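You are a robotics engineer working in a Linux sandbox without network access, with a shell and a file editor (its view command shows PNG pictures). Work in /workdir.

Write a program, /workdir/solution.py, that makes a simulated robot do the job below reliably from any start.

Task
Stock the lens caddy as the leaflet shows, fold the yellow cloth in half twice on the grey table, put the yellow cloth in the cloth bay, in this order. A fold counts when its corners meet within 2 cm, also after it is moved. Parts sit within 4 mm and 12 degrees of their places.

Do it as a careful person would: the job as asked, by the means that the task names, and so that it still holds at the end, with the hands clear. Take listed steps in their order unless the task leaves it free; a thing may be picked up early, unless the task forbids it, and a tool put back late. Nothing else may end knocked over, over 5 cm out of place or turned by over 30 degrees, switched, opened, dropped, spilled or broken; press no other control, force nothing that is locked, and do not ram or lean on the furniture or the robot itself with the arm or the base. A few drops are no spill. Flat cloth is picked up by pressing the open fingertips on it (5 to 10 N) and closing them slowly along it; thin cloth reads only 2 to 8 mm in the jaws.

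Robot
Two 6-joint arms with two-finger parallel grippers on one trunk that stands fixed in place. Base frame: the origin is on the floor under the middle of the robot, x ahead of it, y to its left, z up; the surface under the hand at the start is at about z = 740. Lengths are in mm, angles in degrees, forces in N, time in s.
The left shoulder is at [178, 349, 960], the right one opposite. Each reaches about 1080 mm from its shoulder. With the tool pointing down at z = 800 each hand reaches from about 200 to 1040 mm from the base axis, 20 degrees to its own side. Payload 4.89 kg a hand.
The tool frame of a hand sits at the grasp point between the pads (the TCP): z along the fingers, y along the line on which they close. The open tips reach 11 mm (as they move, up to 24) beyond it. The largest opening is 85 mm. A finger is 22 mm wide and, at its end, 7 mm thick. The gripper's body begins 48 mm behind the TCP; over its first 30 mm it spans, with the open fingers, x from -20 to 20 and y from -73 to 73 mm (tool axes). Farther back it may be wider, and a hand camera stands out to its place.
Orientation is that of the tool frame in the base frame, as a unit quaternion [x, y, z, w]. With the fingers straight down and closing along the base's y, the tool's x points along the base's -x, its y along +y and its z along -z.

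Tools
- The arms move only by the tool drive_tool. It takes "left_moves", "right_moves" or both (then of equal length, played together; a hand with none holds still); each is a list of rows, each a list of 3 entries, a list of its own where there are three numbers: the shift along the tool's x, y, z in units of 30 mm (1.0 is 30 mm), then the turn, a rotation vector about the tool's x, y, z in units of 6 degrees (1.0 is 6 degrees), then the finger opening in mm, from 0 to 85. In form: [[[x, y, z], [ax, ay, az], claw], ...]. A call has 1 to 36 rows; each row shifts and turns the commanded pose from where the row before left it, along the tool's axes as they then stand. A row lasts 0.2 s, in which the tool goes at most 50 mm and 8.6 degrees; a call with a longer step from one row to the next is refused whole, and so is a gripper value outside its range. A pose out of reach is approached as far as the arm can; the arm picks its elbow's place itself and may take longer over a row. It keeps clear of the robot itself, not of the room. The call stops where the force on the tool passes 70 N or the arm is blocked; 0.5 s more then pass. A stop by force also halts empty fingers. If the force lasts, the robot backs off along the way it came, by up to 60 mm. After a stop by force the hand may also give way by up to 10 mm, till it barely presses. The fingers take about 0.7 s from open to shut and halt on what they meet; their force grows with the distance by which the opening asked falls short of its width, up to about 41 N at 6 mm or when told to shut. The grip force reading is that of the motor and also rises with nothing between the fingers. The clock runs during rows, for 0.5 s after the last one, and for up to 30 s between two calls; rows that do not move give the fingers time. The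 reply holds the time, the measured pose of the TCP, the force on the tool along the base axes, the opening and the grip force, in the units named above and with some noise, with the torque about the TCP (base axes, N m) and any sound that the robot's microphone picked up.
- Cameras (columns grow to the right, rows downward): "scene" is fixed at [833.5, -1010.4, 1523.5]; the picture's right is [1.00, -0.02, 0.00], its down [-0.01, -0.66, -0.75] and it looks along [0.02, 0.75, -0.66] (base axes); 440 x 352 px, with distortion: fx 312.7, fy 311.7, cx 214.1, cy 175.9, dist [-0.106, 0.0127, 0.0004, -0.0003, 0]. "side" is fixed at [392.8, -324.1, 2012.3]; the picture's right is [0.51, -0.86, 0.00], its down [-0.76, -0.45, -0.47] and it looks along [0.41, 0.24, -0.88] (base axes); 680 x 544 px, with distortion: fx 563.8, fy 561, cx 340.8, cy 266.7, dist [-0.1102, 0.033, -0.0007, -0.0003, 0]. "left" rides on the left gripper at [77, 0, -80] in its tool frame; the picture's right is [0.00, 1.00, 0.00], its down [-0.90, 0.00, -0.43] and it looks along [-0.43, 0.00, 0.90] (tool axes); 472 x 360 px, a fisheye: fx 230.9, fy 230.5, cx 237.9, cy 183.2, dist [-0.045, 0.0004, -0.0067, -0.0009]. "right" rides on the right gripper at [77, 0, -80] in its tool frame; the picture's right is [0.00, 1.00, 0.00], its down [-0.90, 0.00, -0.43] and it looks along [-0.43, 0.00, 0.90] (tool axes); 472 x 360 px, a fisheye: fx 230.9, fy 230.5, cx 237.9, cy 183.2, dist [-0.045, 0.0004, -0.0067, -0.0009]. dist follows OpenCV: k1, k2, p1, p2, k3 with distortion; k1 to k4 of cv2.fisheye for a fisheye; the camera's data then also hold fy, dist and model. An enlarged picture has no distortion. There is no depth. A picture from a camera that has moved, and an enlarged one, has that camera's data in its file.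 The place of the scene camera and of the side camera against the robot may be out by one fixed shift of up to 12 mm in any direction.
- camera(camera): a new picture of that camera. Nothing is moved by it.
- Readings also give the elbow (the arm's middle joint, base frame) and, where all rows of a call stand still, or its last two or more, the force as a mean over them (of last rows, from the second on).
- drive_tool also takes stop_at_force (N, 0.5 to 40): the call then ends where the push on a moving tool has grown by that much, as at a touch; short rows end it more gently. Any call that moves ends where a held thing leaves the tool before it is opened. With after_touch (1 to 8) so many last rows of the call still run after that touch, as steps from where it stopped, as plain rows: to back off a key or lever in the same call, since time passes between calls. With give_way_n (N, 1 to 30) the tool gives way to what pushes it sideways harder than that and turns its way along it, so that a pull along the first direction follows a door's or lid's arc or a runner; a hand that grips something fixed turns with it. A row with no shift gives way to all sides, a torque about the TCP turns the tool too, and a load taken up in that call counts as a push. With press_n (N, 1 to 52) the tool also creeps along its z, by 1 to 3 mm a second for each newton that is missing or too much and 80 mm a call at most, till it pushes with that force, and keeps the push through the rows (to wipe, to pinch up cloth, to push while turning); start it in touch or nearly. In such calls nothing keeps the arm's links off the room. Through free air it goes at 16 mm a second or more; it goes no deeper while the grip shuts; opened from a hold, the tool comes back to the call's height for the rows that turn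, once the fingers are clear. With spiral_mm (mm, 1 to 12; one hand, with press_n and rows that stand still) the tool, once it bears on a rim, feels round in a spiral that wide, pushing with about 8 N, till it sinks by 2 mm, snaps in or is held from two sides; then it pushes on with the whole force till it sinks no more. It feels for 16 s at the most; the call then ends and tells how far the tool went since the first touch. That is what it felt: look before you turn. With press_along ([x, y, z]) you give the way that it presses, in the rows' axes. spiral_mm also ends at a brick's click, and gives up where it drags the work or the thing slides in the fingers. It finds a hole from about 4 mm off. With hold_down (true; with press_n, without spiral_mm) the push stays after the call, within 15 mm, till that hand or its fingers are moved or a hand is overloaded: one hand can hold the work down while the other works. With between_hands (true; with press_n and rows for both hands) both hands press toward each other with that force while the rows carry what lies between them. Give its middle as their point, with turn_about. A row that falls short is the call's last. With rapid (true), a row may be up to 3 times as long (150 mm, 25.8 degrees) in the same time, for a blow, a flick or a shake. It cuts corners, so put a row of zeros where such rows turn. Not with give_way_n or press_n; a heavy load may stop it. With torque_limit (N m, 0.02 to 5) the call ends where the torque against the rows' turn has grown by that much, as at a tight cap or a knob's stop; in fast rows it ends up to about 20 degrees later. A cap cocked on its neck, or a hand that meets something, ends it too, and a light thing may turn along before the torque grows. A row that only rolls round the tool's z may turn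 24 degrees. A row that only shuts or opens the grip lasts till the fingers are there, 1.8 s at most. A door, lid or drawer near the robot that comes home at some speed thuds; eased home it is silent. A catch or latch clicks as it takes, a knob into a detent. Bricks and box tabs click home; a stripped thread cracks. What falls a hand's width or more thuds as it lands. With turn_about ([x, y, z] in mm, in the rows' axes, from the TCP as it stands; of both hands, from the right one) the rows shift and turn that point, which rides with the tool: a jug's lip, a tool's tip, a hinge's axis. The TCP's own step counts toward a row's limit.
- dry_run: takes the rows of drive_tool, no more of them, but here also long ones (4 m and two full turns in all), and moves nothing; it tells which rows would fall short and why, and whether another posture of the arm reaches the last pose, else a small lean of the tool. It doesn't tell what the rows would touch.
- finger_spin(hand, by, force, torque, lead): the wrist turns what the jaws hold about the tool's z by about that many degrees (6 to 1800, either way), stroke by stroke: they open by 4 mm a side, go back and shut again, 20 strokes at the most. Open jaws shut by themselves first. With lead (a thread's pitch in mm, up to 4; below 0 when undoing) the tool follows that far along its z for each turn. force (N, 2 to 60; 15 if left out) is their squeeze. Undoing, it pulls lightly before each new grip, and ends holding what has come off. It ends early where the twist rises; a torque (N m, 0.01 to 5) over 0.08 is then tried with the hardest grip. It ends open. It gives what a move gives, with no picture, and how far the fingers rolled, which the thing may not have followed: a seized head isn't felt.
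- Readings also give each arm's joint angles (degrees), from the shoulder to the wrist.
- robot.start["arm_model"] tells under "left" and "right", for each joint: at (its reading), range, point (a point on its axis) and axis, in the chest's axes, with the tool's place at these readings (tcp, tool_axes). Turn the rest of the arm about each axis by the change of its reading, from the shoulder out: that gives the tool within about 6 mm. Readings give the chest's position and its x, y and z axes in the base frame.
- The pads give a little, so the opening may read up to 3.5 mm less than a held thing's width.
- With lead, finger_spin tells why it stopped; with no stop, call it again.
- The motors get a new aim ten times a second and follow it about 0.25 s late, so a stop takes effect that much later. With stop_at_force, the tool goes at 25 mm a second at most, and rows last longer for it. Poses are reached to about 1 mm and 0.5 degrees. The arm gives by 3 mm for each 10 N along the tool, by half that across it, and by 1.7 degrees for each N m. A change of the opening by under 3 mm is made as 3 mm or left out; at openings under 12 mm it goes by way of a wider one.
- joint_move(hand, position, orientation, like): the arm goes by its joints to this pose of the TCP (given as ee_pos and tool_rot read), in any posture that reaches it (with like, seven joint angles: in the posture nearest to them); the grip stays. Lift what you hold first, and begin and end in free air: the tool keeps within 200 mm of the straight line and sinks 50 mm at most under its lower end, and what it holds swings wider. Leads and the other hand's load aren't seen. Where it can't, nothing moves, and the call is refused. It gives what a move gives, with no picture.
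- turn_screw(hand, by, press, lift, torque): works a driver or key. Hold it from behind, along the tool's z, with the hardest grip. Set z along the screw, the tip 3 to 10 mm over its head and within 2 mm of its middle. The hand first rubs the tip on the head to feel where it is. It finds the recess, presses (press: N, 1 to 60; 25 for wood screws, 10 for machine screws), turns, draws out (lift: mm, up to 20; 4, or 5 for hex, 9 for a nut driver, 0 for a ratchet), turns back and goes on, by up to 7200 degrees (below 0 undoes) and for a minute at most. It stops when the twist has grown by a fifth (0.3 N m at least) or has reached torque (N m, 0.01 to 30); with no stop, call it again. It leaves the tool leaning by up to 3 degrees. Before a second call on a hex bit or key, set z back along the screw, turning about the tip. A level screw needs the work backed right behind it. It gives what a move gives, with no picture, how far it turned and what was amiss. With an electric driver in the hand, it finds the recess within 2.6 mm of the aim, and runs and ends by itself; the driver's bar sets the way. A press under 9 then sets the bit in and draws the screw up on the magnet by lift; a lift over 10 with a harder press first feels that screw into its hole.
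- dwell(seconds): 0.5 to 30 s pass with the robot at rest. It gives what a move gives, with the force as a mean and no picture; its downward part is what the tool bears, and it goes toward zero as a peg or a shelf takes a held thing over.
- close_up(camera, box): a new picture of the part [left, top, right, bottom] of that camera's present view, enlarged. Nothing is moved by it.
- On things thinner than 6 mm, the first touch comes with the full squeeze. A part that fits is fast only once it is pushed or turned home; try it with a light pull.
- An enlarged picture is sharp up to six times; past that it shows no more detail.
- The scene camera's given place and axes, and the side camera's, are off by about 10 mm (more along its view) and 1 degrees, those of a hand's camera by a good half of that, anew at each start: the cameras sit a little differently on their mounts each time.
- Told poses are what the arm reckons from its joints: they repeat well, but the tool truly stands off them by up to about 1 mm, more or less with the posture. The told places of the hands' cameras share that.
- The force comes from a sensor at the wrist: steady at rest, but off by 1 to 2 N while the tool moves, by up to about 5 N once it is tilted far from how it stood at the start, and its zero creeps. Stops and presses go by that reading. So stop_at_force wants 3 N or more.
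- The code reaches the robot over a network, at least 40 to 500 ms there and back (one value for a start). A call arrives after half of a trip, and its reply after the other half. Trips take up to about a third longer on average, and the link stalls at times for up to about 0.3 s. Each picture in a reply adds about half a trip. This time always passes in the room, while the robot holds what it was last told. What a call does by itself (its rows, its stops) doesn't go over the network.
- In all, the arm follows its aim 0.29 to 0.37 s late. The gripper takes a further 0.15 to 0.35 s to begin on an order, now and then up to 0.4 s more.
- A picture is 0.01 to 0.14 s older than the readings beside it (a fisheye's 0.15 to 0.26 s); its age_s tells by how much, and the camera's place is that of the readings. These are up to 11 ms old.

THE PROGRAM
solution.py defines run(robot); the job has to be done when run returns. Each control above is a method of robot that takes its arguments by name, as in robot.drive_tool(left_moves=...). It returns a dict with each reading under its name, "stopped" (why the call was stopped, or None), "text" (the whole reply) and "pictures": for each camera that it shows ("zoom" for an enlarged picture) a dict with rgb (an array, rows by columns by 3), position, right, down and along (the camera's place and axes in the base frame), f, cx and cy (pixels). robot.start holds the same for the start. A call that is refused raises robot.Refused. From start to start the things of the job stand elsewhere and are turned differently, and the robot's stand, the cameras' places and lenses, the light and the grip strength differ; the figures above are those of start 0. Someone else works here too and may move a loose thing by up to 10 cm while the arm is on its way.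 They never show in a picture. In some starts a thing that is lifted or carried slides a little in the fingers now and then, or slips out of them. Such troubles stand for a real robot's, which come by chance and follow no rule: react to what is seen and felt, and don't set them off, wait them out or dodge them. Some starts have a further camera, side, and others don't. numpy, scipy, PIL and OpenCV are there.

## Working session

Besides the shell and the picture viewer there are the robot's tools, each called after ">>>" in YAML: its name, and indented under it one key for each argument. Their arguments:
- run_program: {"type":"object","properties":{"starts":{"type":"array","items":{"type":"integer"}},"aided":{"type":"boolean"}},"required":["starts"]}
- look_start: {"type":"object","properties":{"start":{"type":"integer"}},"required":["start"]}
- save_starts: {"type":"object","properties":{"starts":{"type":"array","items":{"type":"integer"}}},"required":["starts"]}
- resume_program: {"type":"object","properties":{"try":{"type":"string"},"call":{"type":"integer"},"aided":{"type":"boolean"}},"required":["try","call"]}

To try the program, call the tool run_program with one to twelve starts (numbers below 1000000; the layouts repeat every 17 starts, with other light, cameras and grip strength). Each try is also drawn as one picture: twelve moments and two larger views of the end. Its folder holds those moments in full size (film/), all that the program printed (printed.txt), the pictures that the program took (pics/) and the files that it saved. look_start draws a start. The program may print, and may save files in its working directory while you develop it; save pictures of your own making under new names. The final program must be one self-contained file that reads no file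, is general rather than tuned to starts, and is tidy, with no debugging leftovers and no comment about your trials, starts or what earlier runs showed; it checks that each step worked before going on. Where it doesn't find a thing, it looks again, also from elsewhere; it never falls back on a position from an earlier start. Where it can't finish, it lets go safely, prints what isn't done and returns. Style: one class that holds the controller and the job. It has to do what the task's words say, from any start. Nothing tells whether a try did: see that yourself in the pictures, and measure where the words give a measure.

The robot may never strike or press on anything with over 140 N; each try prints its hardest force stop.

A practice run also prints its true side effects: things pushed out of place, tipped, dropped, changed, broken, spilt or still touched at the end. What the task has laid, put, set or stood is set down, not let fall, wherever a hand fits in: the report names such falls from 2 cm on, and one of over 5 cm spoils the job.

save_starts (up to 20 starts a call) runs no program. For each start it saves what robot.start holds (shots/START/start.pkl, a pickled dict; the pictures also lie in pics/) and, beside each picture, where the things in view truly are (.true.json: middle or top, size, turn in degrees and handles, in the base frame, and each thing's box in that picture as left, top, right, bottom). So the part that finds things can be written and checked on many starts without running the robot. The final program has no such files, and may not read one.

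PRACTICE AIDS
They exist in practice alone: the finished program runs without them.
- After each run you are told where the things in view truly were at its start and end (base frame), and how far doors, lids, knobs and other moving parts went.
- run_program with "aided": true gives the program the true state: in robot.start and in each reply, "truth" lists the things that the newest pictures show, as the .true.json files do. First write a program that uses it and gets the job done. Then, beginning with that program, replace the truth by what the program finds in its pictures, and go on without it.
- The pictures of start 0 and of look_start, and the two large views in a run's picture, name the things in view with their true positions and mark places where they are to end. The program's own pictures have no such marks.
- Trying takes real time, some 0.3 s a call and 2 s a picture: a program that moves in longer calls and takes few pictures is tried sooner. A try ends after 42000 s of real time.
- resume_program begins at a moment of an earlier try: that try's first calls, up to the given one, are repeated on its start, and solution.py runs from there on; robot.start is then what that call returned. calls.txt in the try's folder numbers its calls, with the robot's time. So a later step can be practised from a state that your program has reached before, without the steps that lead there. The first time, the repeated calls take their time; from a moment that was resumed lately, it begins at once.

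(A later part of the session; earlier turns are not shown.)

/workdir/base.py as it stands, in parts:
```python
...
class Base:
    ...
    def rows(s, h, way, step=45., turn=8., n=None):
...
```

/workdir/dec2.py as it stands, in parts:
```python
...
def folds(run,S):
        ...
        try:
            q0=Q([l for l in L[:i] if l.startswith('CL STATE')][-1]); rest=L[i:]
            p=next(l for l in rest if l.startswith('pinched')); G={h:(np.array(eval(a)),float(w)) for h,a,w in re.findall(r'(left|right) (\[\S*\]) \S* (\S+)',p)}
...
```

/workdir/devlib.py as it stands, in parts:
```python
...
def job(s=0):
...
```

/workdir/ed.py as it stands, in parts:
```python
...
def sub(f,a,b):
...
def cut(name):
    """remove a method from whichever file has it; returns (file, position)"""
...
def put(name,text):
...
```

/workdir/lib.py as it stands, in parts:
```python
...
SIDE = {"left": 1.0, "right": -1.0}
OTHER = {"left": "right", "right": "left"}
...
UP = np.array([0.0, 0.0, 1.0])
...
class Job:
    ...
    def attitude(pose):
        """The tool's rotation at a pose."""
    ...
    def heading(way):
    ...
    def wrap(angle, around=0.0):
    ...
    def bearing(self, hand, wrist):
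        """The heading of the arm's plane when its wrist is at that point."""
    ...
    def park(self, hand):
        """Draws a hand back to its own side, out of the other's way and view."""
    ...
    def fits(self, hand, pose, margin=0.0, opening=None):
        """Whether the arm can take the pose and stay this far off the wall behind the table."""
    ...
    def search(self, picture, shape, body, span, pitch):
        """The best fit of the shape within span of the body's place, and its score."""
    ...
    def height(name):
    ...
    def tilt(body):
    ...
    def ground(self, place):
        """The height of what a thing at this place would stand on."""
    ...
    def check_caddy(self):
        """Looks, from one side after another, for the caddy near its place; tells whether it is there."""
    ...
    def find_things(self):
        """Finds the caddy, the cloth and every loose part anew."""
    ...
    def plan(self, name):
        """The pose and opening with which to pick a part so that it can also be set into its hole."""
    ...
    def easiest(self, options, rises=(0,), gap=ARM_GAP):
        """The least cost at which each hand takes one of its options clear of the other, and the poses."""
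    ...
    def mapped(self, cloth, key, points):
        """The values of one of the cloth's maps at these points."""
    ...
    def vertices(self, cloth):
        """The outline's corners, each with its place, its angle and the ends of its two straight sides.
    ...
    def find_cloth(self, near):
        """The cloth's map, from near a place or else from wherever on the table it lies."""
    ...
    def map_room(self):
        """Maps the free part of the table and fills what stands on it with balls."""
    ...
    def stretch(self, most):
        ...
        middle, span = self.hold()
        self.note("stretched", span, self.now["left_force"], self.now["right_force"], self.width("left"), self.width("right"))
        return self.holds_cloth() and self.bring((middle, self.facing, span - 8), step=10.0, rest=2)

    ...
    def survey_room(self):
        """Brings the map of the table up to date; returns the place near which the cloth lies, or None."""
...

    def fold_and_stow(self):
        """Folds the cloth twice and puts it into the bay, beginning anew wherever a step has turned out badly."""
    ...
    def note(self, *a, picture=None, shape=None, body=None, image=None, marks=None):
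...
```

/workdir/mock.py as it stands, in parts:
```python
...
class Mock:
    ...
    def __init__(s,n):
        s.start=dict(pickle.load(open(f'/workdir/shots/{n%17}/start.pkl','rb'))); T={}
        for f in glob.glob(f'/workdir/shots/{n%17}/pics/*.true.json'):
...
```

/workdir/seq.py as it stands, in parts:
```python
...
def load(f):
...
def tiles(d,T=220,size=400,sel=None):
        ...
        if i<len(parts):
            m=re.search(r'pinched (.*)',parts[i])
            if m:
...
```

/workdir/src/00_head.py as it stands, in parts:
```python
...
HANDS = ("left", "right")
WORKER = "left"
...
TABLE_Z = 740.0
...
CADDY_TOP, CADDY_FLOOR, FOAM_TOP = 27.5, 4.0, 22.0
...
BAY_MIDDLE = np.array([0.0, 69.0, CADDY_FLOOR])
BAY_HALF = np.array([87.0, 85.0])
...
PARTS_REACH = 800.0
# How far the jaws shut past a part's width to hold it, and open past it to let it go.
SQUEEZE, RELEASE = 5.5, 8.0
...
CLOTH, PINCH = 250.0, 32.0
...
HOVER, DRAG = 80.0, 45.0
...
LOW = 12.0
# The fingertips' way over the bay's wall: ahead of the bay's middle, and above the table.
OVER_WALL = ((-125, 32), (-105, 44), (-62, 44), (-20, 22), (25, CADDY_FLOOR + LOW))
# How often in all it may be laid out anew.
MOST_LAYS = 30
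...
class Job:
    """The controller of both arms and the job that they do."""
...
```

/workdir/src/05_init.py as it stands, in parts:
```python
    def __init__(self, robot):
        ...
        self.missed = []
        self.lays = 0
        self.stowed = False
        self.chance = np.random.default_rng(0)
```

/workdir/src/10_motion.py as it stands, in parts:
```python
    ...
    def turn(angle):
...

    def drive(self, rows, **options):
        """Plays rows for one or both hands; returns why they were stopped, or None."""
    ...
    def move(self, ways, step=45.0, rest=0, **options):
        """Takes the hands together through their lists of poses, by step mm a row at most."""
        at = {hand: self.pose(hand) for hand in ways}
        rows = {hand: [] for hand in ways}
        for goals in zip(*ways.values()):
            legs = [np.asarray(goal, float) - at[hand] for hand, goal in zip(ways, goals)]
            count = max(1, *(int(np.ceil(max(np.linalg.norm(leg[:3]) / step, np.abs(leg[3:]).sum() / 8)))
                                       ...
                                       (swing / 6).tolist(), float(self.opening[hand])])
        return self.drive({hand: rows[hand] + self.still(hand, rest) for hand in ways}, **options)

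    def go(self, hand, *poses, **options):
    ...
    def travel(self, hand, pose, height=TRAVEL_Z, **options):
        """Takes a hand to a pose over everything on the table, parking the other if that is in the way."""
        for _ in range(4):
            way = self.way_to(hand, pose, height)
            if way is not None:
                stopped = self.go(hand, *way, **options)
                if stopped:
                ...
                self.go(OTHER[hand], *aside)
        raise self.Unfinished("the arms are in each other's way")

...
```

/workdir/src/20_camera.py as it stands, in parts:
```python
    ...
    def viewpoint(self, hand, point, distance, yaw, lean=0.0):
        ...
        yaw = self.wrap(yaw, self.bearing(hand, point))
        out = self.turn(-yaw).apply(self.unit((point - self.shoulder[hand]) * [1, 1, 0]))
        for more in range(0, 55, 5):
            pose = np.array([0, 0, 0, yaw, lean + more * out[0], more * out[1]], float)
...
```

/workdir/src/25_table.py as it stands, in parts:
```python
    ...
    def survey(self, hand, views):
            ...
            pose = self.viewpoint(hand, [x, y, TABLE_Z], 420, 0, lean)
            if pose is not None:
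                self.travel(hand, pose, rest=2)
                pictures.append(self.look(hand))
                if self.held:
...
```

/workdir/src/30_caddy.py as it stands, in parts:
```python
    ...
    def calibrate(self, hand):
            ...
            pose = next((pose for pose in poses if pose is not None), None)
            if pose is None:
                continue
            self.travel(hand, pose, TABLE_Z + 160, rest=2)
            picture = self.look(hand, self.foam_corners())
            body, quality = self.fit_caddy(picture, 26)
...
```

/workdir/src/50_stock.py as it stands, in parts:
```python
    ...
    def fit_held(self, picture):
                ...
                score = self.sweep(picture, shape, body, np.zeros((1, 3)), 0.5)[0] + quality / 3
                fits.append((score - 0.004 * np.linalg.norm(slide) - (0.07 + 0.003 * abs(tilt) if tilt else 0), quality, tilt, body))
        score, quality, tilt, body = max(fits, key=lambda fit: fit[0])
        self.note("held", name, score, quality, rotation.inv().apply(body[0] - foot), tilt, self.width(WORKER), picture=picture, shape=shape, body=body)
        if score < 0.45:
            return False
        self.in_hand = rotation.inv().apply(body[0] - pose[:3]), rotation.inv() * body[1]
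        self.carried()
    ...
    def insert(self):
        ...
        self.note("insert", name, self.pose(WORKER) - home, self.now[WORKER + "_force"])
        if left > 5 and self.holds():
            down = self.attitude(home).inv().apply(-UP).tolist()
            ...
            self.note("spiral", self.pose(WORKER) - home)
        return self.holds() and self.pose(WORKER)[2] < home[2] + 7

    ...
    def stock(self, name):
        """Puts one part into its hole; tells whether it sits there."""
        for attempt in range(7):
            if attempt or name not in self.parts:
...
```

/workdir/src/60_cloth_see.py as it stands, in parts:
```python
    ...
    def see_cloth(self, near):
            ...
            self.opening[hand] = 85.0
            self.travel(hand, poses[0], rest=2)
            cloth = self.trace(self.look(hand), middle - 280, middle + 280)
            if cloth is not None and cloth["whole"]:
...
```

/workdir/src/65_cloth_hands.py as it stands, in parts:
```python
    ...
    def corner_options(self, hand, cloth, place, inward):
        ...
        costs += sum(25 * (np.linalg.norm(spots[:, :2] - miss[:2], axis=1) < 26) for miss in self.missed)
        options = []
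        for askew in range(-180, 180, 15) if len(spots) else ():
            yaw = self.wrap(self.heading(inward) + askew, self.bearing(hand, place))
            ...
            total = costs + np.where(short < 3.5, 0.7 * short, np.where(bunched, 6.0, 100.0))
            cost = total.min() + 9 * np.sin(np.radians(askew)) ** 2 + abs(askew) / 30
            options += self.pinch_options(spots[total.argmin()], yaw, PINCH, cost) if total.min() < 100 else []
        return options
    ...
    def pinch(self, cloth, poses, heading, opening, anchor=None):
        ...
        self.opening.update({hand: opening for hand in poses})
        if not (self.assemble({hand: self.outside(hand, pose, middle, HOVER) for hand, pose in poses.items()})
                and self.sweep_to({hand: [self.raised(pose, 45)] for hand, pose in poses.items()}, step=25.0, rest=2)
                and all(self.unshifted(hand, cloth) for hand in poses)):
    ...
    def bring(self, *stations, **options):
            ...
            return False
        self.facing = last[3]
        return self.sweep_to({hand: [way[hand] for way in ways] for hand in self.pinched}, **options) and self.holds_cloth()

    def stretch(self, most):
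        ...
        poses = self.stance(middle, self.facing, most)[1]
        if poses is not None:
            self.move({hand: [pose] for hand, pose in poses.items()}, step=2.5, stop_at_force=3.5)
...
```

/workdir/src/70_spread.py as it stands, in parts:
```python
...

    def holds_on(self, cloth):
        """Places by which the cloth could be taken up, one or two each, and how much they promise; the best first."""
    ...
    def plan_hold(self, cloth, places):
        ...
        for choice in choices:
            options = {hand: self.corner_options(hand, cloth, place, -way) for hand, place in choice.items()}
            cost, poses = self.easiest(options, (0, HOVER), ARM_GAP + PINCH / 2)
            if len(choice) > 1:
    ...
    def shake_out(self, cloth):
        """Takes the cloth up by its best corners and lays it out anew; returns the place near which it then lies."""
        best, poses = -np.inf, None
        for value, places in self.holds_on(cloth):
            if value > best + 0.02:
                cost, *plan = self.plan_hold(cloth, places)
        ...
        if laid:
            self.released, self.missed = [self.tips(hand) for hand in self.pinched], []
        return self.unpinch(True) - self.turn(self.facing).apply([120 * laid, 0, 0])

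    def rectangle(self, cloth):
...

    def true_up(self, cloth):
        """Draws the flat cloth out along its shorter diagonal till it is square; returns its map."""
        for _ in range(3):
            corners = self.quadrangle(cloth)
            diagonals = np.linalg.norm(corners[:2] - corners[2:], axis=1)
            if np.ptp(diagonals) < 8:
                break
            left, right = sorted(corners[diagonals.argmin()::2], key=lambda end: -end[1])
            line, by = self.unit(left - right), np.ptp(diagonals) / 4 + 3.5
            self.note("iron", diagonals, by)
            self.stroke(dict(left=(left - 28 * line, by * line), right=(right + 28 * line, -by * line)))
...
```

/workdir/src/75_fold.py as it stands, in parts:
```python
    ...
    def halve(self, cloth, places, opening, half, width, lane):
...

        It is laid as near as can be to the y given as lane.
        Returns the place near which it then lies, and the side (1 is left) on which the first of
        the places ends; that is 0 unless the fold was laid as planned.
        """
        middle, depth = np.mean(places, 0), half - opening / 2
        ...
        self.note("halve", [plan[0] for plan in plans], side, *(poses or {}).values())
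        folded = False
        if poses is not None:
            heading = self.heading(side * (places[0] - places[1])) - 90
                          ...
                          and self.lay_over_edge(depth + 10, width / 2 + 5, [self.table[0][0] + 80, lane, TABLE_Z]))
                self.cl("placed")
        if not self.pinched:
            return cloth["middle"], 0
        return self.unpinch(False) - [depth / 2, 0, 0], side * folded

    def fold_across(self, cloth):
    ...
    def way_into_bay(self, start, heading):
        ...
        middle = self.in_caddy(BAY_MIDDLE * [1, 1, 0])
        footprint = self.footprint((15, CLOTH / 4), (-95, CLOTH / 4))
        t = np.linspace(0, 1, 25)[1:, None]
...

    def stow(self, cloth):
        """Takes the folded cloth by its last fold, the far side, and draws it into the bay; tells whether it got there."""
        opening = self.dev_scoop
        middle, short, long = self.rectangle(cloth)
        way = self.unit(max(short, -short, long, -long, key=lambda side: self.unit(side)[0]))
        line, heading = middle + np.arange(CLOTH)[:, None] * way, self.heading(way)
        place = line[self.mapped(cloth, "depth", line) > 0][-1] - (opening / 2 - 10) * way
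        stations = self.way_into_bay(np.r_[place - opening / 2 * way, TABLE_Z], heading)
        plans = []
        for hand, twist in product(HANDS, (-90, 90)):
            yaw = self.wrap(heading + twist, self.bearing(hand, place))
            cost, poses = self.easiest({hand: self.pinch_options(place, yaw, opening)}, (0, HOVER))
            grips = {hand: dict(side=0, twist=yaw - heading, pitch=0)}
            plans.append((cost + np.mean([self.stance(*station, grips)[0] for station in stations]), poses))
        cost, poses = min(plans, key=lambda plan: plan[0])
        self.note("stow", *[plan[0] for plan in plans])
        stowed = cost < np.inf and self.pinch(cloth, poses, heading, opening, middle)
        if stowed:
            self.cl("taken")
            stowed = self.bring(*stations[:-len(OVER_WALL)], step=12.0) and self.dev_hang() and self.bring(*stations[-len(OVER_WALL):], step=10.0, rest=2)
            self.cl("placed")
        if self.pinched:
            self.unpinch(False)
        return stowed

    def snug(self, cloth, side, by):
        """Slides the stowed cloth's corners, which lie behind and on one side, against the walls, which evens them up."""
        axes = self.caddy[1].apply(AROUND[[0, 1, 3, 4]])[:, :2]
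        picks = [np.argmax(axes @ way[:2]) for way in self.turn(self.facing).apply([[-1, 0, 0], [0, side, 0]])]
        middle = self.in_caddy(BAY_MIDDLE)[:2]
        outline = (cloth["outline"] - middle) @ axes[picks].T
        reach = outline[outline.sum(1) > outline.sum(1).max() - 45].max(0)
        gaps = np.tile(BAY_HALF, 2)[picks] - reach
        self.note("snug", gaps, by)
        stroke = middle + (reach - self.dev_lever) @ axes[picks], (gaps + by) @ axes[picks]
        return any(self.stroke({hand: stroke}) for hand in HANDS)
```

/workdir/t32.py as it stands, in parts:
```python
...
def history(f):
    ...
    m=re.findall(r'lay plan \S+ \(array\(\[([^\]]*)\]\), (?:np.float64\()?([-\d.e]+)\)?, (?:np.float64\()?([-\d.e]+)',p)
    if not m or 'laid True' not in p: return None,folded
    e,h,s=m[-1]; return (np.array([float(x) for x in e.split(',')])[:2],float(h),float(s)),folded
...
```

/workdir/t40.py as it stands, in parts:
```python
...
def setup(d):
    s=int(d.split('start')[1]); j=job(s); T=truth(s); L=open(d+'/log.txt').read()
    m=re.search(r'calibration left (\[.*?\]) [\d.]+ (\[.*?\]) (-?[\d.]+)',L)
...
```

```bash
cd /workdir && cat > /tmp/p1.py <<'EOF'
import sys; sys.path.insert(0,'/workdir')
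from ed import *
# ---- motion
sub('10_motion.py','''    def drive(self, rows, **options):''','''    def outward(self, hand, point, yaw):
        """The pitch and roll that lean a hand at this yaw away from its shoulder by one degree."""
        return self.turn(-yaw).apply(self.unit((point - self.shoulder[hand]) * [1, 1, 0]))[:2]

    def within_reach(self, hand, pose):
        """The pose, leaning out as far as the arm needs to take it."""
        out = np.r_[0, 0, 0, 0, self.outward(hand, pose[:3], pose[3])]
        return next((pose + more * out for more in range(40) if self.spare_reach(hand, pose + more * out) > -3), pose)

    def drive(self, rows, **options):''')
sub('10_motion.py','''        """Takes the hands together through their lists of poses, by step mm a row at most."""''',
'''        """Takes the hands together through their lists of poses, by step mm a row at most.

        Returns why they didn't get to the end, or None.
        """''')
sub('10_motion.py','''legs = [np.asarray(goal, float) - at[hand] for hand, goal in zip(ways, goals)]''','''legs = [self.within_reach(hand, goal) - at[hand] for hand, goal in zip(ways, goals)]''')
sub('10_motion.py','''        return self.drive({hand: rows[hand] + self.still(hand, rest) for hand in ways}, **options)
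''','''        stopped = self.drive({hand: rows[hand] + self.still(hand, rest) for hand in ways}, **options)
        short = max(np.linalg.norm(self.pose(hand)[:3] - at[hand][:3]) for hand in ways)
        if short > 6 and not stopped: self.note("SHORT", short, *[x for hand in ways for x in (self.pose(hand), at[hand], self.spare_reach(hand, self.pose(hand)))], self.now["text"][:200])  # DEV
        return stopped or ("fell short" if short > 12 else None)
''')
sub('10_motion.py','''        """Takes a hand to a pose over everything on the table, parking the other if that is in the way."""
        for _ in range(4):''','''        """Takes a hand to a pose over everything on the table, parking the other if that is in the way.

        Returns why it didn't get there, or None.
        """
        for _ in range(4):''')
sub('10_motion.py','''        raise self.Unfinished("the arms are in each other's way")''','''        return "blocked"''')
sub('20_camera.py','''        out = self.turn(-yaw).apply(self.unit((point - self.shoulder[hand]) * [1, 1, 0]))
''','''        out = self.outward(hand, point, yaw)
''')
sub('25_table.py','''            if pose is not None:
                self.travel(hand, pose, rest=2)
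                pictures''','''            if pose is not None and not self.travel(hand, pose, rest=2):
                pictures''')
sub('30_caddy.py','''            if pose is None:
                continue
            self.travel(hand, pose, TABLE_Z + 160, rest=2)
''','''            if pose is None or self.travel(hand, pose, TABLE_Z + 160, rest=2):
                continue
''')
sub('60_cloth_see.py','''            self.travel(hand, poses[0], rest=2)
''','''            if self.travel(hand, poses[0], rest=2):
                continue
''')
cut('sweep_to')
sub('65_cloth_hands.py','''and self.sweep_to({hand: [self.raised(pose, 45)]''','''and not self.move({hand: [self.raised(pose, 45)]''')
sub('70_spread.py','''        if not (self.assemble({hand: self.outside(hand, pose, middle, HOVER) for hand, pose in poses.items()})
                and self.sweep_to({hand: [self.raised(pose, 18)] for hand, pose in poses.items()}, step=25.0)):''',
'''        if (not self.assemble({hand: self.outside(hand, pose, middle, HOVER) for hand, pose in poses.items()})
                or self.move({hand: [self.raised(pose, 18)] for hand, pose in poses.items()}, step=25.0)):''')
sub('65_cloth_hands.py','''        self.facing = last[3]
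        return self.sweep_to({hand: [way[hand] for way in ways] for hand in self.pinched}, **options) and self.holds_cloth()
''','''        stopped = self.move({hand: [way[hand] for way in ways] for hand in self.pinched}, **options)
        self.facing = last[3] + np.mean([self.pose(hand)[3] - ways[-1][hand][3] for hand in self.pinched]) * bool(stopped)
        return not stopped and self.holds_cloth()
''')
# ---- stocking
sub('50_stock.py','''        if left > 5 and self.holds():''','''        if left > SUNK and self.holds():''')
sub('50_stock.py','''self.pose(WORKER)[2] < home[2] + 7''','''self.pose(WORKER)[2] < home[2] + SUNK''')
sub('00_head.py','''# How far the jaws shut past''','''# A part that stops less than this above its place is in its hole and has only slid in the fingers.
SUNK = 14.0
# How far the jaws shut past''')
sub('50_stock.py','''                fits.append((score - 0.004 * np.linalg.norm(slide) - (0.07 + 0.003 * abs(tilt) if tilt else 0), quality, tilt, body))
''','''                score -= np.abs(upright.inv().apply(rotation.apply(slide))) @ [0.015, 0.015, 0.003]
                fits.append((score - (0.09 + 0.004 * abs(tilt) if tilt else 0), quality, tilt, body))
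''')
sub('50_stock.py','''        if score < 0.45:
            return False
        self.in_hand''','''        self.dev_held(name, picture, body, foot, upright)
        if score < 0.45:
            return False
        self.in_hand''')
sub('50_stock.py','for attempt in range(7):','for attempt in range(10):')
EOF
python3 /tmp/p1.py && grep -n "sweep_to" src/*.py; python3 - <<'EOF'
import json,glob
f=sorted(glob.glob('/workdir/shots/0/pics/*.true.json'))[0]
for t in json.load(open(f))['things']:
    if t['name'] in('air blower','yellow cloth'): print(t)
EOF
cat mock.py | head -70
```

```text
{'name': 'air blower', 'centre': [642.0, 235.0, 789.0], 'size': [40.0, 40.0, 98.0], 'yaw': 8.0, 'tilt': 0, 'foot_top_z': [740.0, 838.0], 'box': [47, 242, 84, 288]}
{'name': 'yellow cloth', 'centre': [820.0, -127.0, 756.0], 'corners': [[799.0, -12.0, 742.0], [818.0, -235.0, 774.0], [911.0, -201.0, 741.0], [799.0, -12.0, 742.0]], 'top_z': 787.0, 'own_corners': [[799.0, -12.0, 742.0], [812.0, -98.0, 741.0], [911.0, -201.0, 741.0], [759.0, -139.0, 741.0]], 'lies_open': 0.26, 'box': [13, 253, 50, 293]}
from devlib import *
import json, time
class Mock:
    Refused=Exception
    def __init__(s,n):
        s.start=dict(pickle.load(open(f'/workdir/shots/{n%17}/start.pkl','rb'))); T={}
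        for f in glob.glob(f'/workdir/shots/{n%17}/pics/*.true.json'):
            t=json.load(open(f)); t=t if isinstance(t,list) else t.get('things',t)
            for x in t: T[x['name']]=x
        s.seen=T; s.now=dict(s.start); s.calls=0; s.job=None; s.worst=[99,99,99]
    def drive_tool(s,**k):
        s.calls+=1; now=dict(s.now,stopped=None,text='')
        n=len(k.get('left_moves') or k['right_moves']); assert 1<=n<=36
        for i in range(n):
            for h in HANDS:
                if h+'_moves' in k:
                    assert len(k[h+'_moves'])==n
                    d,a,g=k[h+'_moves'][i]; assert np.linalg.norm(d)*30<=50*(1+2*k.get('rapid',0)) and np.linalg.norm(a)*6<=8.6,(d,a)
                    R=Rotation.from_quat(now[h+'_tool_rot']); now[h+'_ee_pos']=now[h+'_ee_pos']+R.apply(np.array(d)*30.); now[h+'_tool_rot']=(R*Rotation.from_rotvec(np.array(a)*6.,degrees=True)).as_quat(); now[h+'_gripper_width']=max(g,1.5)
            j=s.job; P={h:j.pose_of(h,now[h+'_ee_pos'],Rotation.from_quat(now[h+'_tool_rot'])) for h in HANDS}; B={h:j.limbs(h,P[h]) for h in HANDS}
            s.worst=np.minimum(s.worst,[j.apart(*B.values()),min(j.apart(b,j.clutter) for b in B.values()),min(j.spare_reach(h,P[h]) for h in HANDS)])
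            if getattr(s,'loud',0) and (j.apart(*B.values())<12 or min(j.apart(b,j.clutter) for b in B.values())<-4 or min(j.spare_reach(h,P[h]) for h in HANDS)<-20):
                import traceback; print('  BAD',[f.name for f in traceback.extract_stack()[1:-3]],i,'/',n,int(j.apart(*B.values())),[int(j.apart(b,j.clutter)) for b in B.values()],[int(j.spare_reach(h,P[h])) for h in HANDS],*[p.round().astype(int) for p in P.values()])
            now['time_s']+=.2
            if k.get('stop_at_force')==3.5 and np.linalg.norm(now['left_ee_pos']-now['right_ee_pos'])>225: now['stopped']='force'; break
        now['time_s']+=.8; s.now=now; return now
def mjob(n,verbose=False,stocked=True):
    r=Mock(n); j=Job(r); r.job=j
    j.note=(lambda *a,**k:print(*[np.round(x,1) if isinstance(x,(float,np.ndarray)) else x for x in a])) if verbose else (lambda *a,**k:None); j.keep=lambda *a,**k:None
    if stocked:
        cd=r.seen['lens caddy']
        for nm,p in PARTS.items(): r.seen[nm]=dict(centre=np.array(cd['centre'])+j.turn(cd['yaw']).apply([*p['hole'][:2],0]))
    j.dev_setup(); j.unshifted=lambda *a:True; j.dev_hang=lambda:True; j.cl=lambda *a:None; j.dev_trust=lambda c:1.0; j.park('left'); j.park('right'); r.worst=[99,99,99]
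    return j
def synth(j,poly):
    poly=np.array(poly,float)[:,:2]; mid=np.r_[poly.mean(0),742.]; g=j.plane(mid-280,mid+280,1.,742)
    m=np.zeros(g.shape[:2],np.uint8); cv2.fillPoly(m,[np.round(poly-g[0,0,:2])[:,::-1].astype(np.int32)],1); m=m>0
    o=np.concatenate([np.linspace(a,b,int(np.linalg.norm(a-b)),endpoint=False) for a,b in zip(poly,np.roll(poly,-1,0))])
    return dict(origin=g[0,0,:2],depth=ndimage.distance_transform_edt(m)-ndimage.distance_transform_edt(~m),rough=0.*m,height=0.*m,grid=g,outline=o,middle=g[m].mean(0),area=m.sum()/62500,whole=True)

def spy(j):
    u=j.unpinch
    def f(*a): j.last=(j.hold(),j.facing); return u(*a)
    j.unpinch=f
def laid(j,pts):
    (m,sp),h=j.last; return m[:2]+j.turn(h).apply(np.c_[pts,np.zeros(len(pts))])[:,:2]
if __name__=='__main__':
  for n in map(int,sys.argv[2:]):
    j=mjob(n,sys.argv[1]=='v',sys.argv[1]!='u'); spy(j); j.robot.loud=sys.argv[1]=='l'; t=time.time(); out=[]
    def rep(tag): (m,sp),h=j.last; out.append('%s %s h%d w%s'%(tag,m[:2].astype(int),h,np.array(j.robot.worst).astype(int))); j.robot.worst=[99,99,99]
    c=np.array(j.robot.seen['yellow cloth']['centre'])[:2]
    j.shake_out(synth(j,c+[[0,-120],[35,-80],[35,40],[0,110],[-35,40],[-35,-80]])); rep('a')
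    j.shake_out(synth(j,laid(j,[[15,125],[-235,125],[-235,-125],[-100,-125],[15,-60]]))); rep('b')
    cl=synth(j,laid(j,[[15,125],[-235,125],[-235,-125],[15,-125]])); assert j.flaw(cl)<4
    c=j.quadrangle(cl); l,r=sorted(c[n%2::2],key=lambda e:-e[1]); u=j.unit(l-r); j.stroke(dict(left=(l-28*u,8*u),right=(r+28*u,-8*u))); rep('iron')
    near,ok=j.fold_across(cl); rep('f1 %s'%ok); cl=synth(j,laid(j,[[10,125],[-115,125],[-115,-125],[10,-125]]))
    near,side=j.fold_again(cl); rep('f2 %s'%side)
    cl=synth(j,laid(j,[[10,62],[-115,62],[-115,-62],[10,-62]]))
    ok=j.stow(cl); rep('stow %s'%ok); c0=j.robot.calls; j.snug(synth(j,laid(j,[[35,62],[-82,62],[-82,-62],[35,-62]])),side,8); rep('snug %d'%(j.robot.calls-c0))
    print(n,j.table[0].astype(int),'cpu %d sim %d'%(time.time()-t,j.now['time_s']),*out,sep=' | ',flush=True)
```

```bash
cd /workdir && cat > t46.py <<'EOF'
# held corner relative to the fingertips through a two-hand lay
from devlib import *
import re
np.set_printoptions(linewidth=200)
j=job(0)
def Q(l): return np.array(eval(l[l.index('[['):l.index(']]')+2]),float)
for d in sorted(glob.glob(f'runs/{sys.argv[1]}_start*')):
    L=open(d+'/log.txt').read().split('CL STATE')
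    for i,(p,nx) in enumerate(zip(L[1:],L[2:])):
        if 'stretched' not in p or 'laid True' not in p: continue
        q0=Q(p.split('\n')[0]); op=float(re.search(r'\]\] \S+ (\S+)',p).group(1))
        if op<0.7: continue
        g=lambda tag:Q([l for l in p.split('\n') if 'CL '+tag in l][0])
        m=re.search(r'lay plan \S+ \(array\(\[(.*?)\]\), (?:np.float64\()?([-\d.]+)\)?, (?:np.float64\()?([\d.]+)',p); end=np.array(eval(m.group(1))); h=float(m.group(2)); sp=float(m.group(3))
        if abs(j.wrap(h))>1: continue
        q1=Q(nx.split('\n')[0]); P=re.findall(r'(left|right) (\[\S*\]) (\[\S*\]) (\S+)',re.search(r'pinched (.*)',p).group(1))
        tips={hd:np.array(eval(a))[:3]+j.attitude(np.array(eval(a))).apply([0,0,24.3]) for hd,a,b,w in P}
        for hd,a,b,w in P:
            a=np.array(eval(a)); t=tips[hd]; k=np.linalg.norm(q0-t,axis=1).argmin(); out=j.unit((t-tips[OTHER[hd]])*[1,1,0]); fw=np.cross(out,UP)*SIDE[hd]
            c0=t+16*out; e=end+[0,SIDE[hd]*sp/2,0]; r=lambda q:((q[k]-e)*[1,SIDE[hd],0]+[0,0,q[k,2]-740]).round().astype(int)
            others=[x for x in range(4) if x!=k]; dist=np.sort(np.linalg.norm(q1[others]-q1[k],axis=1))[:2]-250
            print(d[-2:],i,hd[0],'abcd'[k],'op%.2f'%op,'askew %3d'%(j.wrap(a[3]-j.heading(fw)-180)*SIDE[hd]),'p%3d'%a[4],'w',w[:3],'corner fw,out,z',np.array([(q0[k]-c0)@fw,(q0[k]-c0)@out,q0[k,2]-740]).round().astype(int),'taken',np.array([(g('taken')[k]-t)@fw,(g('taken')[k]-t)@out,g('taken')[k,2]-755]).round().astype(int),'touch',r(g('touch')),'open',r(g('opened')),'end',r(q1),'sides',dist.round().astype(int))
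EOF
python3 t46.py 042 | cut -c1-170
```

```text
Traceback (most recent call last):
  File "/workdir/t46.py", line 14, in <module>
    m=re.search(r'lay plan \S+ \(array\(\[(.*?)\]\), (?:np.float64\()?([-\d.]+)\)?, (?:np.float64\()?([\d.]+)',p); end=np.array(eval(m.group(1))); h=float(m.group(2)); sp=float(m.group(3))
                                                                                                                                     ^^^^^^^
AttributeError: 'NoneType' object has no attribute 'group'
```

```bash
cd /workdir && grep -h 'lay plan' runs/042_start34/log.txt | head -3; sed -i 's/m=re.search(r.lay plan \\S+ \\(array\\(\\\[(.\*?)\\\]\\), /m=re.search(r'"'"'lay plan \\S+ \\(array\\(\\[(.*?)\\]\\),\\s+/' t46.py; python3 - <<'EOF'
s=open('/workdir/t46.py').read()
s=s.replace("p); end=np.array","p,re.S)\n        if not m: continue\n        end=np.array")
open('/workdir/t46.py','w').write(s)
EOF
python3 t46.py 042 | cut -c1-170
```

```text
 2747 1164.2 c521  lay plan 41.56 (array([ 839.0490646, -208.       ,  752.       ]), np.float64(3.552713678800501e-15), np.float64(243.31642376806366))
 3036 1237.4 c548  lay plan 69.95 (array([634., -96., 752.]), np.float64(180.0), np.float64(184.4597059794016))
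 3404 1304.1 c575  lay plan 170.87 (array([858., -88., 752.]), np.float64(-1.4210854715202004e-14), np.float64(174.68007148399738))
34 6 l a op0.87 askew  14 p  7 w 2.4 corner fw,out,z [12 23  1] taken [21 16 -6] touch [22 17  1] open [19 38  1] end [19 38  1] sides [-55  -5]
34 6 r d op0.87 askew -14 p-16 w 3.6 corner fw,out,z [11 -1  1] taken [ 5 -2  7] touch [ 5 -7 12] open [30  6  5] end [31  7  5] sides [-55  -1]
37 2 l a op0.77 askew  15 p 16 w 1.5 corner fw,out,z [ 7 22  5] taken [16 15  3] touch [22 11  6] open [20 16  5] end [16 18  1] sides [-74  -8]
37 2 r d op0.77 askew   0 p -8 w 3.6 corner fw,out,z [10 20  3] taken [ 11   6 -12] touch [14  7  2] open [31 32  1] end [32 35  1] sides [-8  4]
43 2 l b op0.72 askew -16 p  0 w 2.4 corner fw,out,z [16 22  1] taken [ 5 10 -9] touch [ 2 13  1] open [20 39  2] end [20 39  2] sides [-18   0]
43 2 r a op0.72 askew -13 p-16 w 1.8 corner fw,out,z [ 9 27  2] taken [  2   8 -12] touch [7 9 1] open [30 45  1] end [30 45  1] sides [0 5]
45 4 l c op0.85 askew  12 p  8 w 2.0 corner fw,out,z [21 20  1] taken [28  6 -4] touch [25  4 19] open [16 41  1] end [19 37  1] sides [-4 -1]
45 4 r b op0.85 askew -12 p-16 w 2.0 corner fw,out,z [ 6 25  2] taken [ 0 12 -5] touch [ 2 12  1] open [23 34  2] end [23 34  2] sides [-1  0]
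47 3 l d op0.90 askew  18 p-16 w 2.0 corner fw,out,z [-8 -2  1] taken [  4 -15 -15] touch [-25 -25   1] open [-24 -29   1] end [-23 -30   1] sides [-95 -26]
47 3 r c op0.90 askew  26 p  7 w 2.0 corner fw,out,z [15 19  1] taken [23 14 -3] touch [21 17 12] open [18 27  3] end [18 27  3] sides [-95   0]
47 5 l d op0.90 askew  -1 p  7 w 2.0 corner fw,out,z [14 24  1] taken [ 12  10 -12] touch [16 13  6] open [19 40  1] end [20 40  1] sides [-2  2]
47 5 r c op0.90 askew -13 p -8 w 2.5 corner fw,out,z [-4 22  1] taken [-23   5   5] touch [-14  18   0] open [-14  20   1] end [-14  18   1] sides [-51  -2]
```

```bash
cd /workdir && sed -i 's/(\[-\\d\.\]+)/([-\\d.e]+)/' t46.py && python3 t46.py 042 | sed 's/corner fw,out,z//' | cut -c1-150
```

```text
34 2 l c op0.73 askew  17 p-24 w 3.1  [-1 20  1] taken [ 7 11 -9] touch [16 -5  5] open [ 18 -13   1] end [ 19 -15   1] sides [-51   1]
34 2 r b op0.73 askew  -3 p  0 w 2.4  [11 27  1] taken [ 11   7 -14] touch [ 5 17  1] open [ 5 40  2] end [ 5 40  2] sides [-51 -12]
34 3 l d op0.86 askew  -5 p  8 w 1.9  [ 0 22  1] taken [ -8  21 -14] touch [-4 14  0] open [ 4 40  0] end [ 5 42  1] sides [-50 -20]
34 3 r c op0.86 askew   5 p-16 w 1.9  [-25  20   1] taken [-20   7 -12] touch [-18  12   1] open [-19   7   2] end [-16  19   2] sides [-52 -20]
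34 5 l d op0.87 askew  13 p  0 w 1.9  [-15  24   1] taken [-10  18 -14] touch [-13  22   1] open [-21  40   1] end [-17  39   1] sides [-55   0]
34 5 r c op0.87 askew  31 p -8 w 1.9  [-22   9   1] taken [-3 24  0] touch [-1 28  6] open [-17  30   1] end [-14  29   1] sides [-51   0]
34 6 l a op0.87 askew  14 p  7 w 2.4  [12 23  1] taken [21 16 -6] touch [22 17  1] open [19 38  1] end [19 38  1] sides [-55  -5]
34 6 r d op0.87 askew -14 p-16 w 3.6  [11 -1  1] taken [ 5 -2  7] touch [ 5 -7 12] open [30  6  5] end [31  7  5] sides [-55  -1]
37 2 l a op0.77 askew  15 p 16 w 1.5  [ 7 22  5] taken [16 15  3] touch [22 11  6] open [20 16  5] end [16 18  1] sides [-74  -8]
37 2 r d op0.77 askew   0 p -8 w 3.6  [10 20  3] taken [ 11   6 -12] touch [14  7  2] open [31 32  1] end [32 35  1] sides [-8  4]
39 3 l a op0.78 askew  28 p  0 w 7.2  [13 14  1] taken [22 17  7] touch [22 20 15] open [19 28 10] end [23 25  9] sides [-8 -8]
39 3 r d op0.78 askew  16 p  0 w 2.0  [ 6 23  2] taken [ 17  12 -13] touch [13 17  1] open [12 35  1] end [12 35  1] sides [-10  -8]
39 4 l b op0.93 askew  13 p 16 w 2.0  [20 25  1] taken [ 23  12 -10] touch [24 15  5] open [23 37  1] end [25 31  1] sides [-46  -1]
39 4 r a op0.93 askew   1 p  0 w 2.0  [12 26  9] taken [ 12   9 -10] touch [11  3  0] open [15  6  0] end [16 -1  1] sides [-46  -3]
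40 2 l b op0.76 askew  14 p  7 w 2.2  [16 27  1] taken [ 20  15 -12] touch [21 16 13] open [19 40  1] end [21 37  1] sides [-7 -3]
40 2 r a op0.76 askew -14 p -8 w 2.2  [13 23  1] taken [  6   5 -14] touch [ 8 11  1] open [32 33  1] end [32 32  1] sides [-7  2]
42 2 l b op0.70 askew  -1 p  0 w 2.1  [16 26  1] taken [ 14  10 -14] touch [16 13  1] open [ 5 40  2] end [18 37  3] sides [-9 -5]
42 2 r a op0.70 askew   1 p -7 w 2.1  [ 8 25  1] taken [ 11   5 -14] touch [16 -1  1] open [48 35  1] end [51 36  1] sides [-9  4]
43 2 l b op0.72 askew -16 p  0 w 2.4  [16 22  1] taken [ 5 10 -9] touch [ 2 13  1] open [20 39  2] end [20 39  2] sides [-18   0]
43 2 r a op0.72 askew -13 p-16 w 1.8  [ 9 27  2] taken [  2   8 -12] touch [7 9 1] open [30 45  1] end [30 45  1] sides [0 5]
43 3 l a op0.95 askew  18 p-24 w 2.4  [-3 22  1] taken [ 5 13 -7] touch [14  8  1] open [25 37  3] end [26 37  4] sides [-4  3]
43 3 r d op0.95 askew  -3 p  0 w 2.1  [16 23  3] taken [ 14   5 -13] touch [12 12  1] open [15 41  2] end [15 41  2] sides [-5 -4]
45 4 l c op0.85 askew  12 p  8 w 2.0  [21 20  1] taken [28  6 -4] touch [25  4 19] open [16 41  1] end [19 37  1] sides [-4 -1]
45 4 r b op0.85 askew -12 p-16 w 2.0  [ 6 25  2] taken [ 0 12 -5] touch [ 2 12  1] open [23 34  2] end [23 34  2] sides [-1  0]
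46 3 l d op0.78 askew  12 p 16 w 1.9  [10 19  9] taken [15 15 -4] touch [10 17 15] open [23 23 10] end [23 24 10] sides [-26  -1]
46 3 r c op0.78 askew   2 p -8 w 3.6  [-10  22   1] taken [-2 -1 -4] touch [-3  3  1] open [15 21  1] end [18 22  1] sides [-26 -17]
46 4 l a op0.94 askew  12 p 16 w 2.4  [18 27  1] taken [ 23  10 -10] touch [20 14 12] open [16 38  1] end [16 38  1] sides [-4  0]
46 4 r d op0.94 askew   2 p -8 w 1.9  [ 3 18 10] taken [ 5 10 -6] touch [11  8  5] open [26 32  7] end [26 32  7] sides [-9 -4]
47 3 l d op0.90 askew  18 p-16 w 2.0  [-8 -2  1] taken [  4 -15 -15] touch [-25 -25   1] open [-24 -29   1] end [-23 -30   1] sides [-95 -26]
47 3 r c op0.90 askew  26 p  7 w 2.0  [15 19  1] taken [23 14 -3] touch [21 17 12] open [18 27  3] end [18 27  3] sides [-95   0]
47 4 l c op0.89 askew  18 p-24 w 2.5  [-2 20  3] taken [ 7 13 -5] touch [15 -4  9] open [16 -2  9] end [20 -2  1] sides [-50  -3]
47 4 r b op0.89 askew  -3 p  0 w 2.0  [15 24  1] taken [ 13   6 -14] touch [ 6 15  1] open [ 5 37  1] end [ 6 36  1] sides [-50 -15]
47 5 l d op0.90 askew  -1 p  7 w 2.0  [14 24  1] taken [ 12  10 -12] touch [16 13  6] open [19 40  1] end [20 40  1] sides [-2  2]
47 5 r c op0.90 askew -13 p -8 w 2.5  [-4 22  1] taken [-23   5   5] touch [-14  18   0] open [-14  20   1] end [-14  18   1] sides [-51  -2]
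49 4 l a op0.93 askew  14 p 16 w 1.9  [14 26  1] taken [18  6  6] touch [14 17 17] open [15 39  7] end [20 32  7] sides [-21  -3]
49 4 r b op0.93 askew   0 p -8 w 2.2  [15 21  1] taken [  4  13 -14] touch [ 0 18  1] open [-5 20  1] end [-5 20  1] sides [-24 -21]
49 5 l d op0.91 askew  12 p 16 w 1.9  [18 25  1] taken [ 22  12 -13] touch [23 13 15] open [26 35  1] end [28 35  1] sides [-11  -1]
49 5 r a op0.91 askew   1 p -8 w 1.9  [ 7 22  7] taken [10  9 -8] touch [13  7  1] open [24 32  4] end [30 28  5] sides [-11  -4]
```

```bash
cd /workdir && cat > /tmp/p2.py <<'EOF'
import sys; sys.path.insert(0,'/workdir')
from ed import *
sub('65_cloth_hands.py','''        options = []
        for askew in range(-180, 180, 15) if len(spots) else ():''','''        low = self.clutter[self.clutter[:, 2] < TABLE_Z + CADDY_TOP]
        costs += 3 * np.maximum(0, 36 - np.linalg.norm(spots[:, None, :2] - low[:, :2], axis=-1).min(1))
        options = []
        for askew in range(-180, 180, 15) if len(spots) else ():''')
sub('65_cloth_hands.py','''+ 9 * np.sin(np.radians(askew)) ** 2 + abs(askew) / 30
''','''+ 9 * np.sin(np.radians(askew)) ** 2 + abs(askew) / 30 + 4 * (askew != 0)
''')
put('holds_on','''
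    def corner_holds(self, cloth, pairs):
        """Places by which the crumpled cloth could be taken up, one each or else two, and how much they promise."""
        corners = self.vertices(cloth)
        for corner in corners:
            corner["used"] = any(np.linalg.norm(place[:2] - corner["place"]) < 60 for place in self.released)
        holds = [(0.12 + 0.3 * corner["trust"] - abs(corner["angle"] - 70) / 600 - 0.3 * corner["used"], [corner["place"]])
                 for corner in corners]
        ends = [(corner, dict(place=end, trust=0.0, clean=0.0, used=False)) for corner in corners for end in corner["ends"]]
        for one, other in [*combinations(corners, 2), *ends] if pairs else ():
            span = np.linalg.norm(one["place"] - other["place"])
            straight = np.abs(self.mapped(cloth, "depth", np.linspace(one["place"], other["place"], 20))).max() < 16
            value = 0.2 * (one["trust"] + other["trust"]) + 0.15 * (one["clean"] + other["clean"])
            value += 0.25 * min(1.0, span / (CLOTH - 15)) - 0.6 * (one["used"] and other["used"])
            if span < 1.14 * CLOTH:
                value += 0.3 * one["trust"] * other["trust"] + 0.12 * straight
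            if span > 135:
                holds.append((value, [one["place"], other["place"]]))
        self.note("corners", *[(c["place"].astype(int).tolist(), int(c["angle"]), round(float(c["clean"]), 1), round(float(c["trust"]), 1), self.dev_trust(c)) for c in corners])
        return holds

    def edge_holds(self, cloth):
        """The edges of a roughly square cloth as holds. Laying it mends the edge that trails, so best is a sound
        edge across from a flawed one; the near edge can't be drawn in over the table's."""
        corners, flaws = self.quadrangle(cloth), self.edge_flaws(cloth).sum(0)
        near = np.argmin(corners[:, 0] + np.roll(corners[:, 0], 1))
        self.note("edges", *[np.r_[(corners[k] + corners[k - 1]) / 2, flaws[k]].round() for k in range(4)])
        return [(2 + np.clip(flaws[k - 2] - flaws[k], -50, 50) / 60 - 0.9 * (k == near), [corners[k - 1], corners[k]])
                for k in range(4)]
''')
sub('70_spread.py','''            options = {hand: self.corner_options(hand, cloth, place, -way) for hand, place in choice.items()}
''','''            options = {hand: self.corner_options(hand, cloth, place, self.dev_splay * self.unit(middle - place) - way)
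                       for hand, place in choice.items()}
''')
sub('70_spread.py','''        best, poses = -np.inf, None
        for value, places in self.holds_on(cloth):
''','''        # Small, and no larger than before two hands last laid it: it is doubled up and has to hang from one corner.
        doubled = cloth["area"] < min(0.45, self.last_area + 0.04)
        holds = self.corner_holds(cloth, not doubled) + (self.edge_holds(cloth) if cloth["area"] > 0.75 else [])
        holds = [(value + self.chance.normal(0, 0.04), places) for value, places in holds]
        self.lays, self.folds = self.lays + 1, 0
        best, poses = -np.inf, None
        for value, places in sorted(holds, key=lambda hold: -hold[0]):
''')
sub('70_spread.py','''            self.released, self.missed = [self.tips(hand) for hand in self.pinched], []
''','''            self.released, self.missed = [self.tips(hand) for hand in self.pinched], []
            self.last_area = cloth["area"] if len(poses) > 1 else 0.0
''')
put('flaw','''
    def edge_flaws(self, cloth):
        """By how many mm each edge, which ends at a corner of the quadrangle, is short, bowed, and spoilt by a hem."""
        corners = self.quadrangle(cloth)
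        edges = np.linspace(np.roll(corners, 1, 0), corners, 21)
        band = edges[2:-2, None] + np.arange(8, 23, 2)[:, None, None] * self.unit(corners.mean(0) - edges[10])
        raised = self.mapped(cloth, "height", band) - np.median(cloth["height"][cloth["depth"] > 35])
        return np.array([np.abs(CLOTH - np.linalg.norm(edges[-1] - edges[0], axis=1)),
                         np.abs(self.mapped(cloth, "depth", edges)).max(0), 4 * np.clip(raised, -3, 10).mean((0, 1))])

    def diagonals(self, cloth):
        corners = self.quadrangle(cloth)
        return np.linalg.norm(corners[:2] - corners[2:], axis=1)

    def flaw(self, cloth):
        """By how many mm the cloth misses lying flat with its four corners out."""
        if cloth["area"] < 0.75:
            return CLOTH
        self.note("flaw", self.edge_flaws(cloth).round(), self.diagonals(cloth).round(), cloth["area"], np.percentile(cloth["height"][cloth["depth"] > 5], [10, 50, 90, 99]))
        return max(self.edge_flaws(cloth)[:2].max(), 0.8 * abs(np.linalg.norm(self.diagonals(cloth)) - 2 * CLOTH))
''')
put('true_up','''
    def true_up(self, cloth):
        """Draws the flat cloth out along its shorter diagonal, towards a square; returns the place near which it lies."""
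        diagonals = self.diagonals(cloth)
        left, right = sorted(self.quadrangle(cloth)[diagonals.argmin()::2], key=lambda end: -end[1])
        line, by = self.unit(left - right), np.ptp(diagonals) / 8 + self.dev_iron
        self.note("iron", diagonals, by)
        self.stroke(dict(left=(left - 28 * line, by * line), right=(right + 28 * line, -by * line)))
        return cloth["middle"]
''')
cut('spread')
# ---- folding
sub('75_fold.py','''        It is laid as near as can be to the y given as lane.
        Returns the place near which it then lies, and the side (1 is left) on which the first of
        the places ends; that is 0 unless the fold was laid as planned.
''','''        It is laid as near as can be to the y given as lane. Returns the place near which it then lies.
''')
sub('75_fold.py','''        folded = False
        if poses is not None:''','''        if poses is not None:''')
sub('75_fold.py','''                self.cl("placed")
        if not self.pinched:
            return cloth["middle"], 0
        return self.unpinch(False) - [depth / 2, 0, 0], side * folded
''','''                self.cl("placed")
                self.folds, self.open_side = (self.folds + 1) * folded, side
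        return self.unpinch(False) - [depth / 2, 0, 0] if self.pinched else cloth["middle"]
''')
sub('75_fold.py',"(-95, CLOTH / 4))","(-110, CLOTH / 4))")
sub('00_head.py',"(-20, 22), (25, CADDY_FLOOR + LOW))","(-10, 22), (50, CADDY_FLOOR + LOW))")
put('stow','''
    def stow(self, cloth):
        """Takes the folded cloth by the middle of its last fold and draws it into the bay.

        Returns the place near which it then lies.
        """
        opening, inset, anchored = self.dev_grip
        middle, short, long = self.rectangle(cloth)
        ahead = self.turn(self.facing).apply([1, 0, 0])[:2]
        way = self.unit(max(short, -short, long, -long, key=lambda side: self.unit(side) @ ahead))
        line, heading = middle + np.arange(CLOTH)[:, None] * way, self.heading(way)
        place = line[np.flatnonzero(self.mapped(cloth, "depth", line) > inset)[-1]]
        across = self.turn(heading).apply([0, self.open_side, 0])[:2]
        stations = self.way_into_bay(np.r_[place + anchored * opening / 2 * across, TABLE_Z], heading)
        plans = []
        for hand, twist in product(HANDS, (0, 180)):
            yaw = self.wrap(heading + twist, self.bearing(hand, place))
            cost, poses = self.easiest({hand: self.pinch_options(place, yaw, opening)}, (0, HOVER))
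            grips = {hand: dict(side=0, twist=yaw - heading, pitch=0)}
            plans.append((cost + np.mean([self.stance(*station, grips)[0] for station in stations]), poses))
        cost, poses = min(plans, key=lambda plan: plan[0])
        self.note("stow", self.dev_grip, self.open_side, *[plan[0] for plan in plans])
        if cost < np.inf and self.pinch(cloth, poses, heading, opening, place + 50 * across if anchored else None):
            self.cl("taken")
            if self.bring(*stations[:-len(OVER_WALL)], step=12.0) and self.dev_hang():
                self.bring(*stations[-len(OVER_WALL):], step=10.0, rest=2)
            self.cl("placed")
        return self.unpinch(False) - self.turn(self.facing).apply([50, 0, 0]) if self.pinched else cloth["middle"]

    def in_bay(self, cloth):
        """Whether the cloth lies on the bay's floor, within its walls."""
        outline = np.c_[cloth["outline"], np.full(len(cloth["outline"]), TABLE_Z)]
        local = self.caddy[1].inv().apply(outline - self.caddy[0]) - BAY_MIDDLE
        self.note("in bay", (np.abs(local[:, :2]) - BAY_HALF).max(0), np.percentile(cloth["height"][cloth["depth"] > 3], [10, 50, 90, 99]))
        return (np.abs(local[:, :2]) < BAY_HALF + 2).all()
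''')
cut('snug')
sub('05_init.py','''        self.lays = 0
''','''        self.last_area = 0.0
        self.lays = 0
        self.folds = 0
        self.open_side = 0
''')
put('fold_and_stow','''
    def check_room(self):
        """Makes sure that the caddy still stands where it did."""
        self.park(OTHER[WORKER])
        if not self.check_caddy():
            self.find_things()
        self.map_room()

    def next_step(self, cloth):
        """The step that the cloth is ready for as it lies now; None once it lies folded in the bay."""
        slack = np.interp(self.lays, [8, MOST_LAYS], [0, 10])
        if self.folds == 2 and self.misfit(cloth, [CLOTH / 2, CLOTH / 2]) < 30 + slack + 100 * self.stowed:
            if not self.stowed:
                return self.stow
            if self.in_bay(cloth):
                return None
        if self.folds == 1 and self.misfit(cloth, [CLOTH / 2, CLOTH]) < 26 + slack:
            return self.fold_again
        if self.folds == 0 and self.flaw(cloth) < 12 + slack:
            askew = np.ptp(self.diagonals(cloth)) > 9 and self.steps[-2:] != [self.true_up] * 2
            return self.true_up if askew else self.fold_across
        return self.shake_out

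    def fold_and_stow(self):
        """Folds the cloth twice and puts it into the bay, laying it out anew whenever a step has turned out badly."""
        near = self.survey_room()
        while self.lays < MOST_LAYS and not self.dev_late():
            if self.folds == 2 and self.steps[-1] == self.fold_again:
                self.check_room()
            cloth = self.find_cloth(near)
            self.pairs("folds %d" % self.folds)
            self.stowed = self.ground(cloth["middle"]) > TABLE_Z
            step = self.next_step(cloth)
            step = self.dev_step(step)
            if step is None:
                return
            if self.steps[-2:] == [step] * 2:
                step = self.shake_out
            if self.folds == 2 and step == self.shake_out:
                self.last_area = 1.0
            self.steps.append(step)
            self.note("STEP", step.__name__, self.lays, cloth["area"])
            near = step(cloth)
        raise self.Unfinished("the cloth could not be folded neatly")
''')
sub('05_init.py','''        self.lays = 0
''','''        self.steps = []
        self.lays = 0
''')
EOF
python3 /tmp/p2.py && cat >> src/dev.py <<'EOF'
Job.dev_splay, Job.dev_iron, Job.dev_grip, Job.dev_step = 0.25, 3.0, (32.0, 10, 1), lambda s, step: step
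def _held(s, name, picture, body, foot, upright):
    t = s.truth(name)
    if not t: return
    mid = s.height(name) / 2 * UP
    s.note('HELD', name, 'true-prior', np.array(t['centre']) - foot - upright.apply(mid), 'true-fit', np.array(t['centre']) - body[0] - body[1].apply(mid), 'tilt true', t.get('tilt'), 'prior', s.tilt((foot, upright)), 'fit', s.tilt(body))
Job.dev_held = _held
EOF
grep -n "return self.halve" src/75_fold.py; tail -c 300 src/70_spread.py; tail -c 300 src/75_fold.py
```

```text
33:        return self.halve(cloth, [ends[0] - 22 * line, ends[1] + 22 * line], 40.0, CLOTH / 2, CLOTH, FOLDING_LANE)
43:        return self.halve(cloth, [inside[22], inside[-18]], 60.0, np.linalg.norm(near[0] - near[1]) / 2, len(inside), lane)
nals.argmin()::2], key=lambda end: -end[1])
        line, by = self.unit(left - right), np.ptp(diagonals) / 8 + self.dev_iron
        self.note("iron", diagonals, by)
        self.stroke(dict(left=(left - 28 * line, by * line), right=(right + 28 * line, -by * line)))
        return cloth["middle"]

tline"]), TABLE_Z)]
        local = self.caddy[1].inv().apply(outline - self.caddy[0]) - BAY_MIDDLE
        self.note("in bay", (np.abs(local[:, :2]) - BAY_HALF).max(0), np.percentile(cloth["height"][cloth["depth"] > 3], [10, 50, 90, 99]))
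        return (np.abs(local[:, :2]) < BAY_HALF + 2).all()
```

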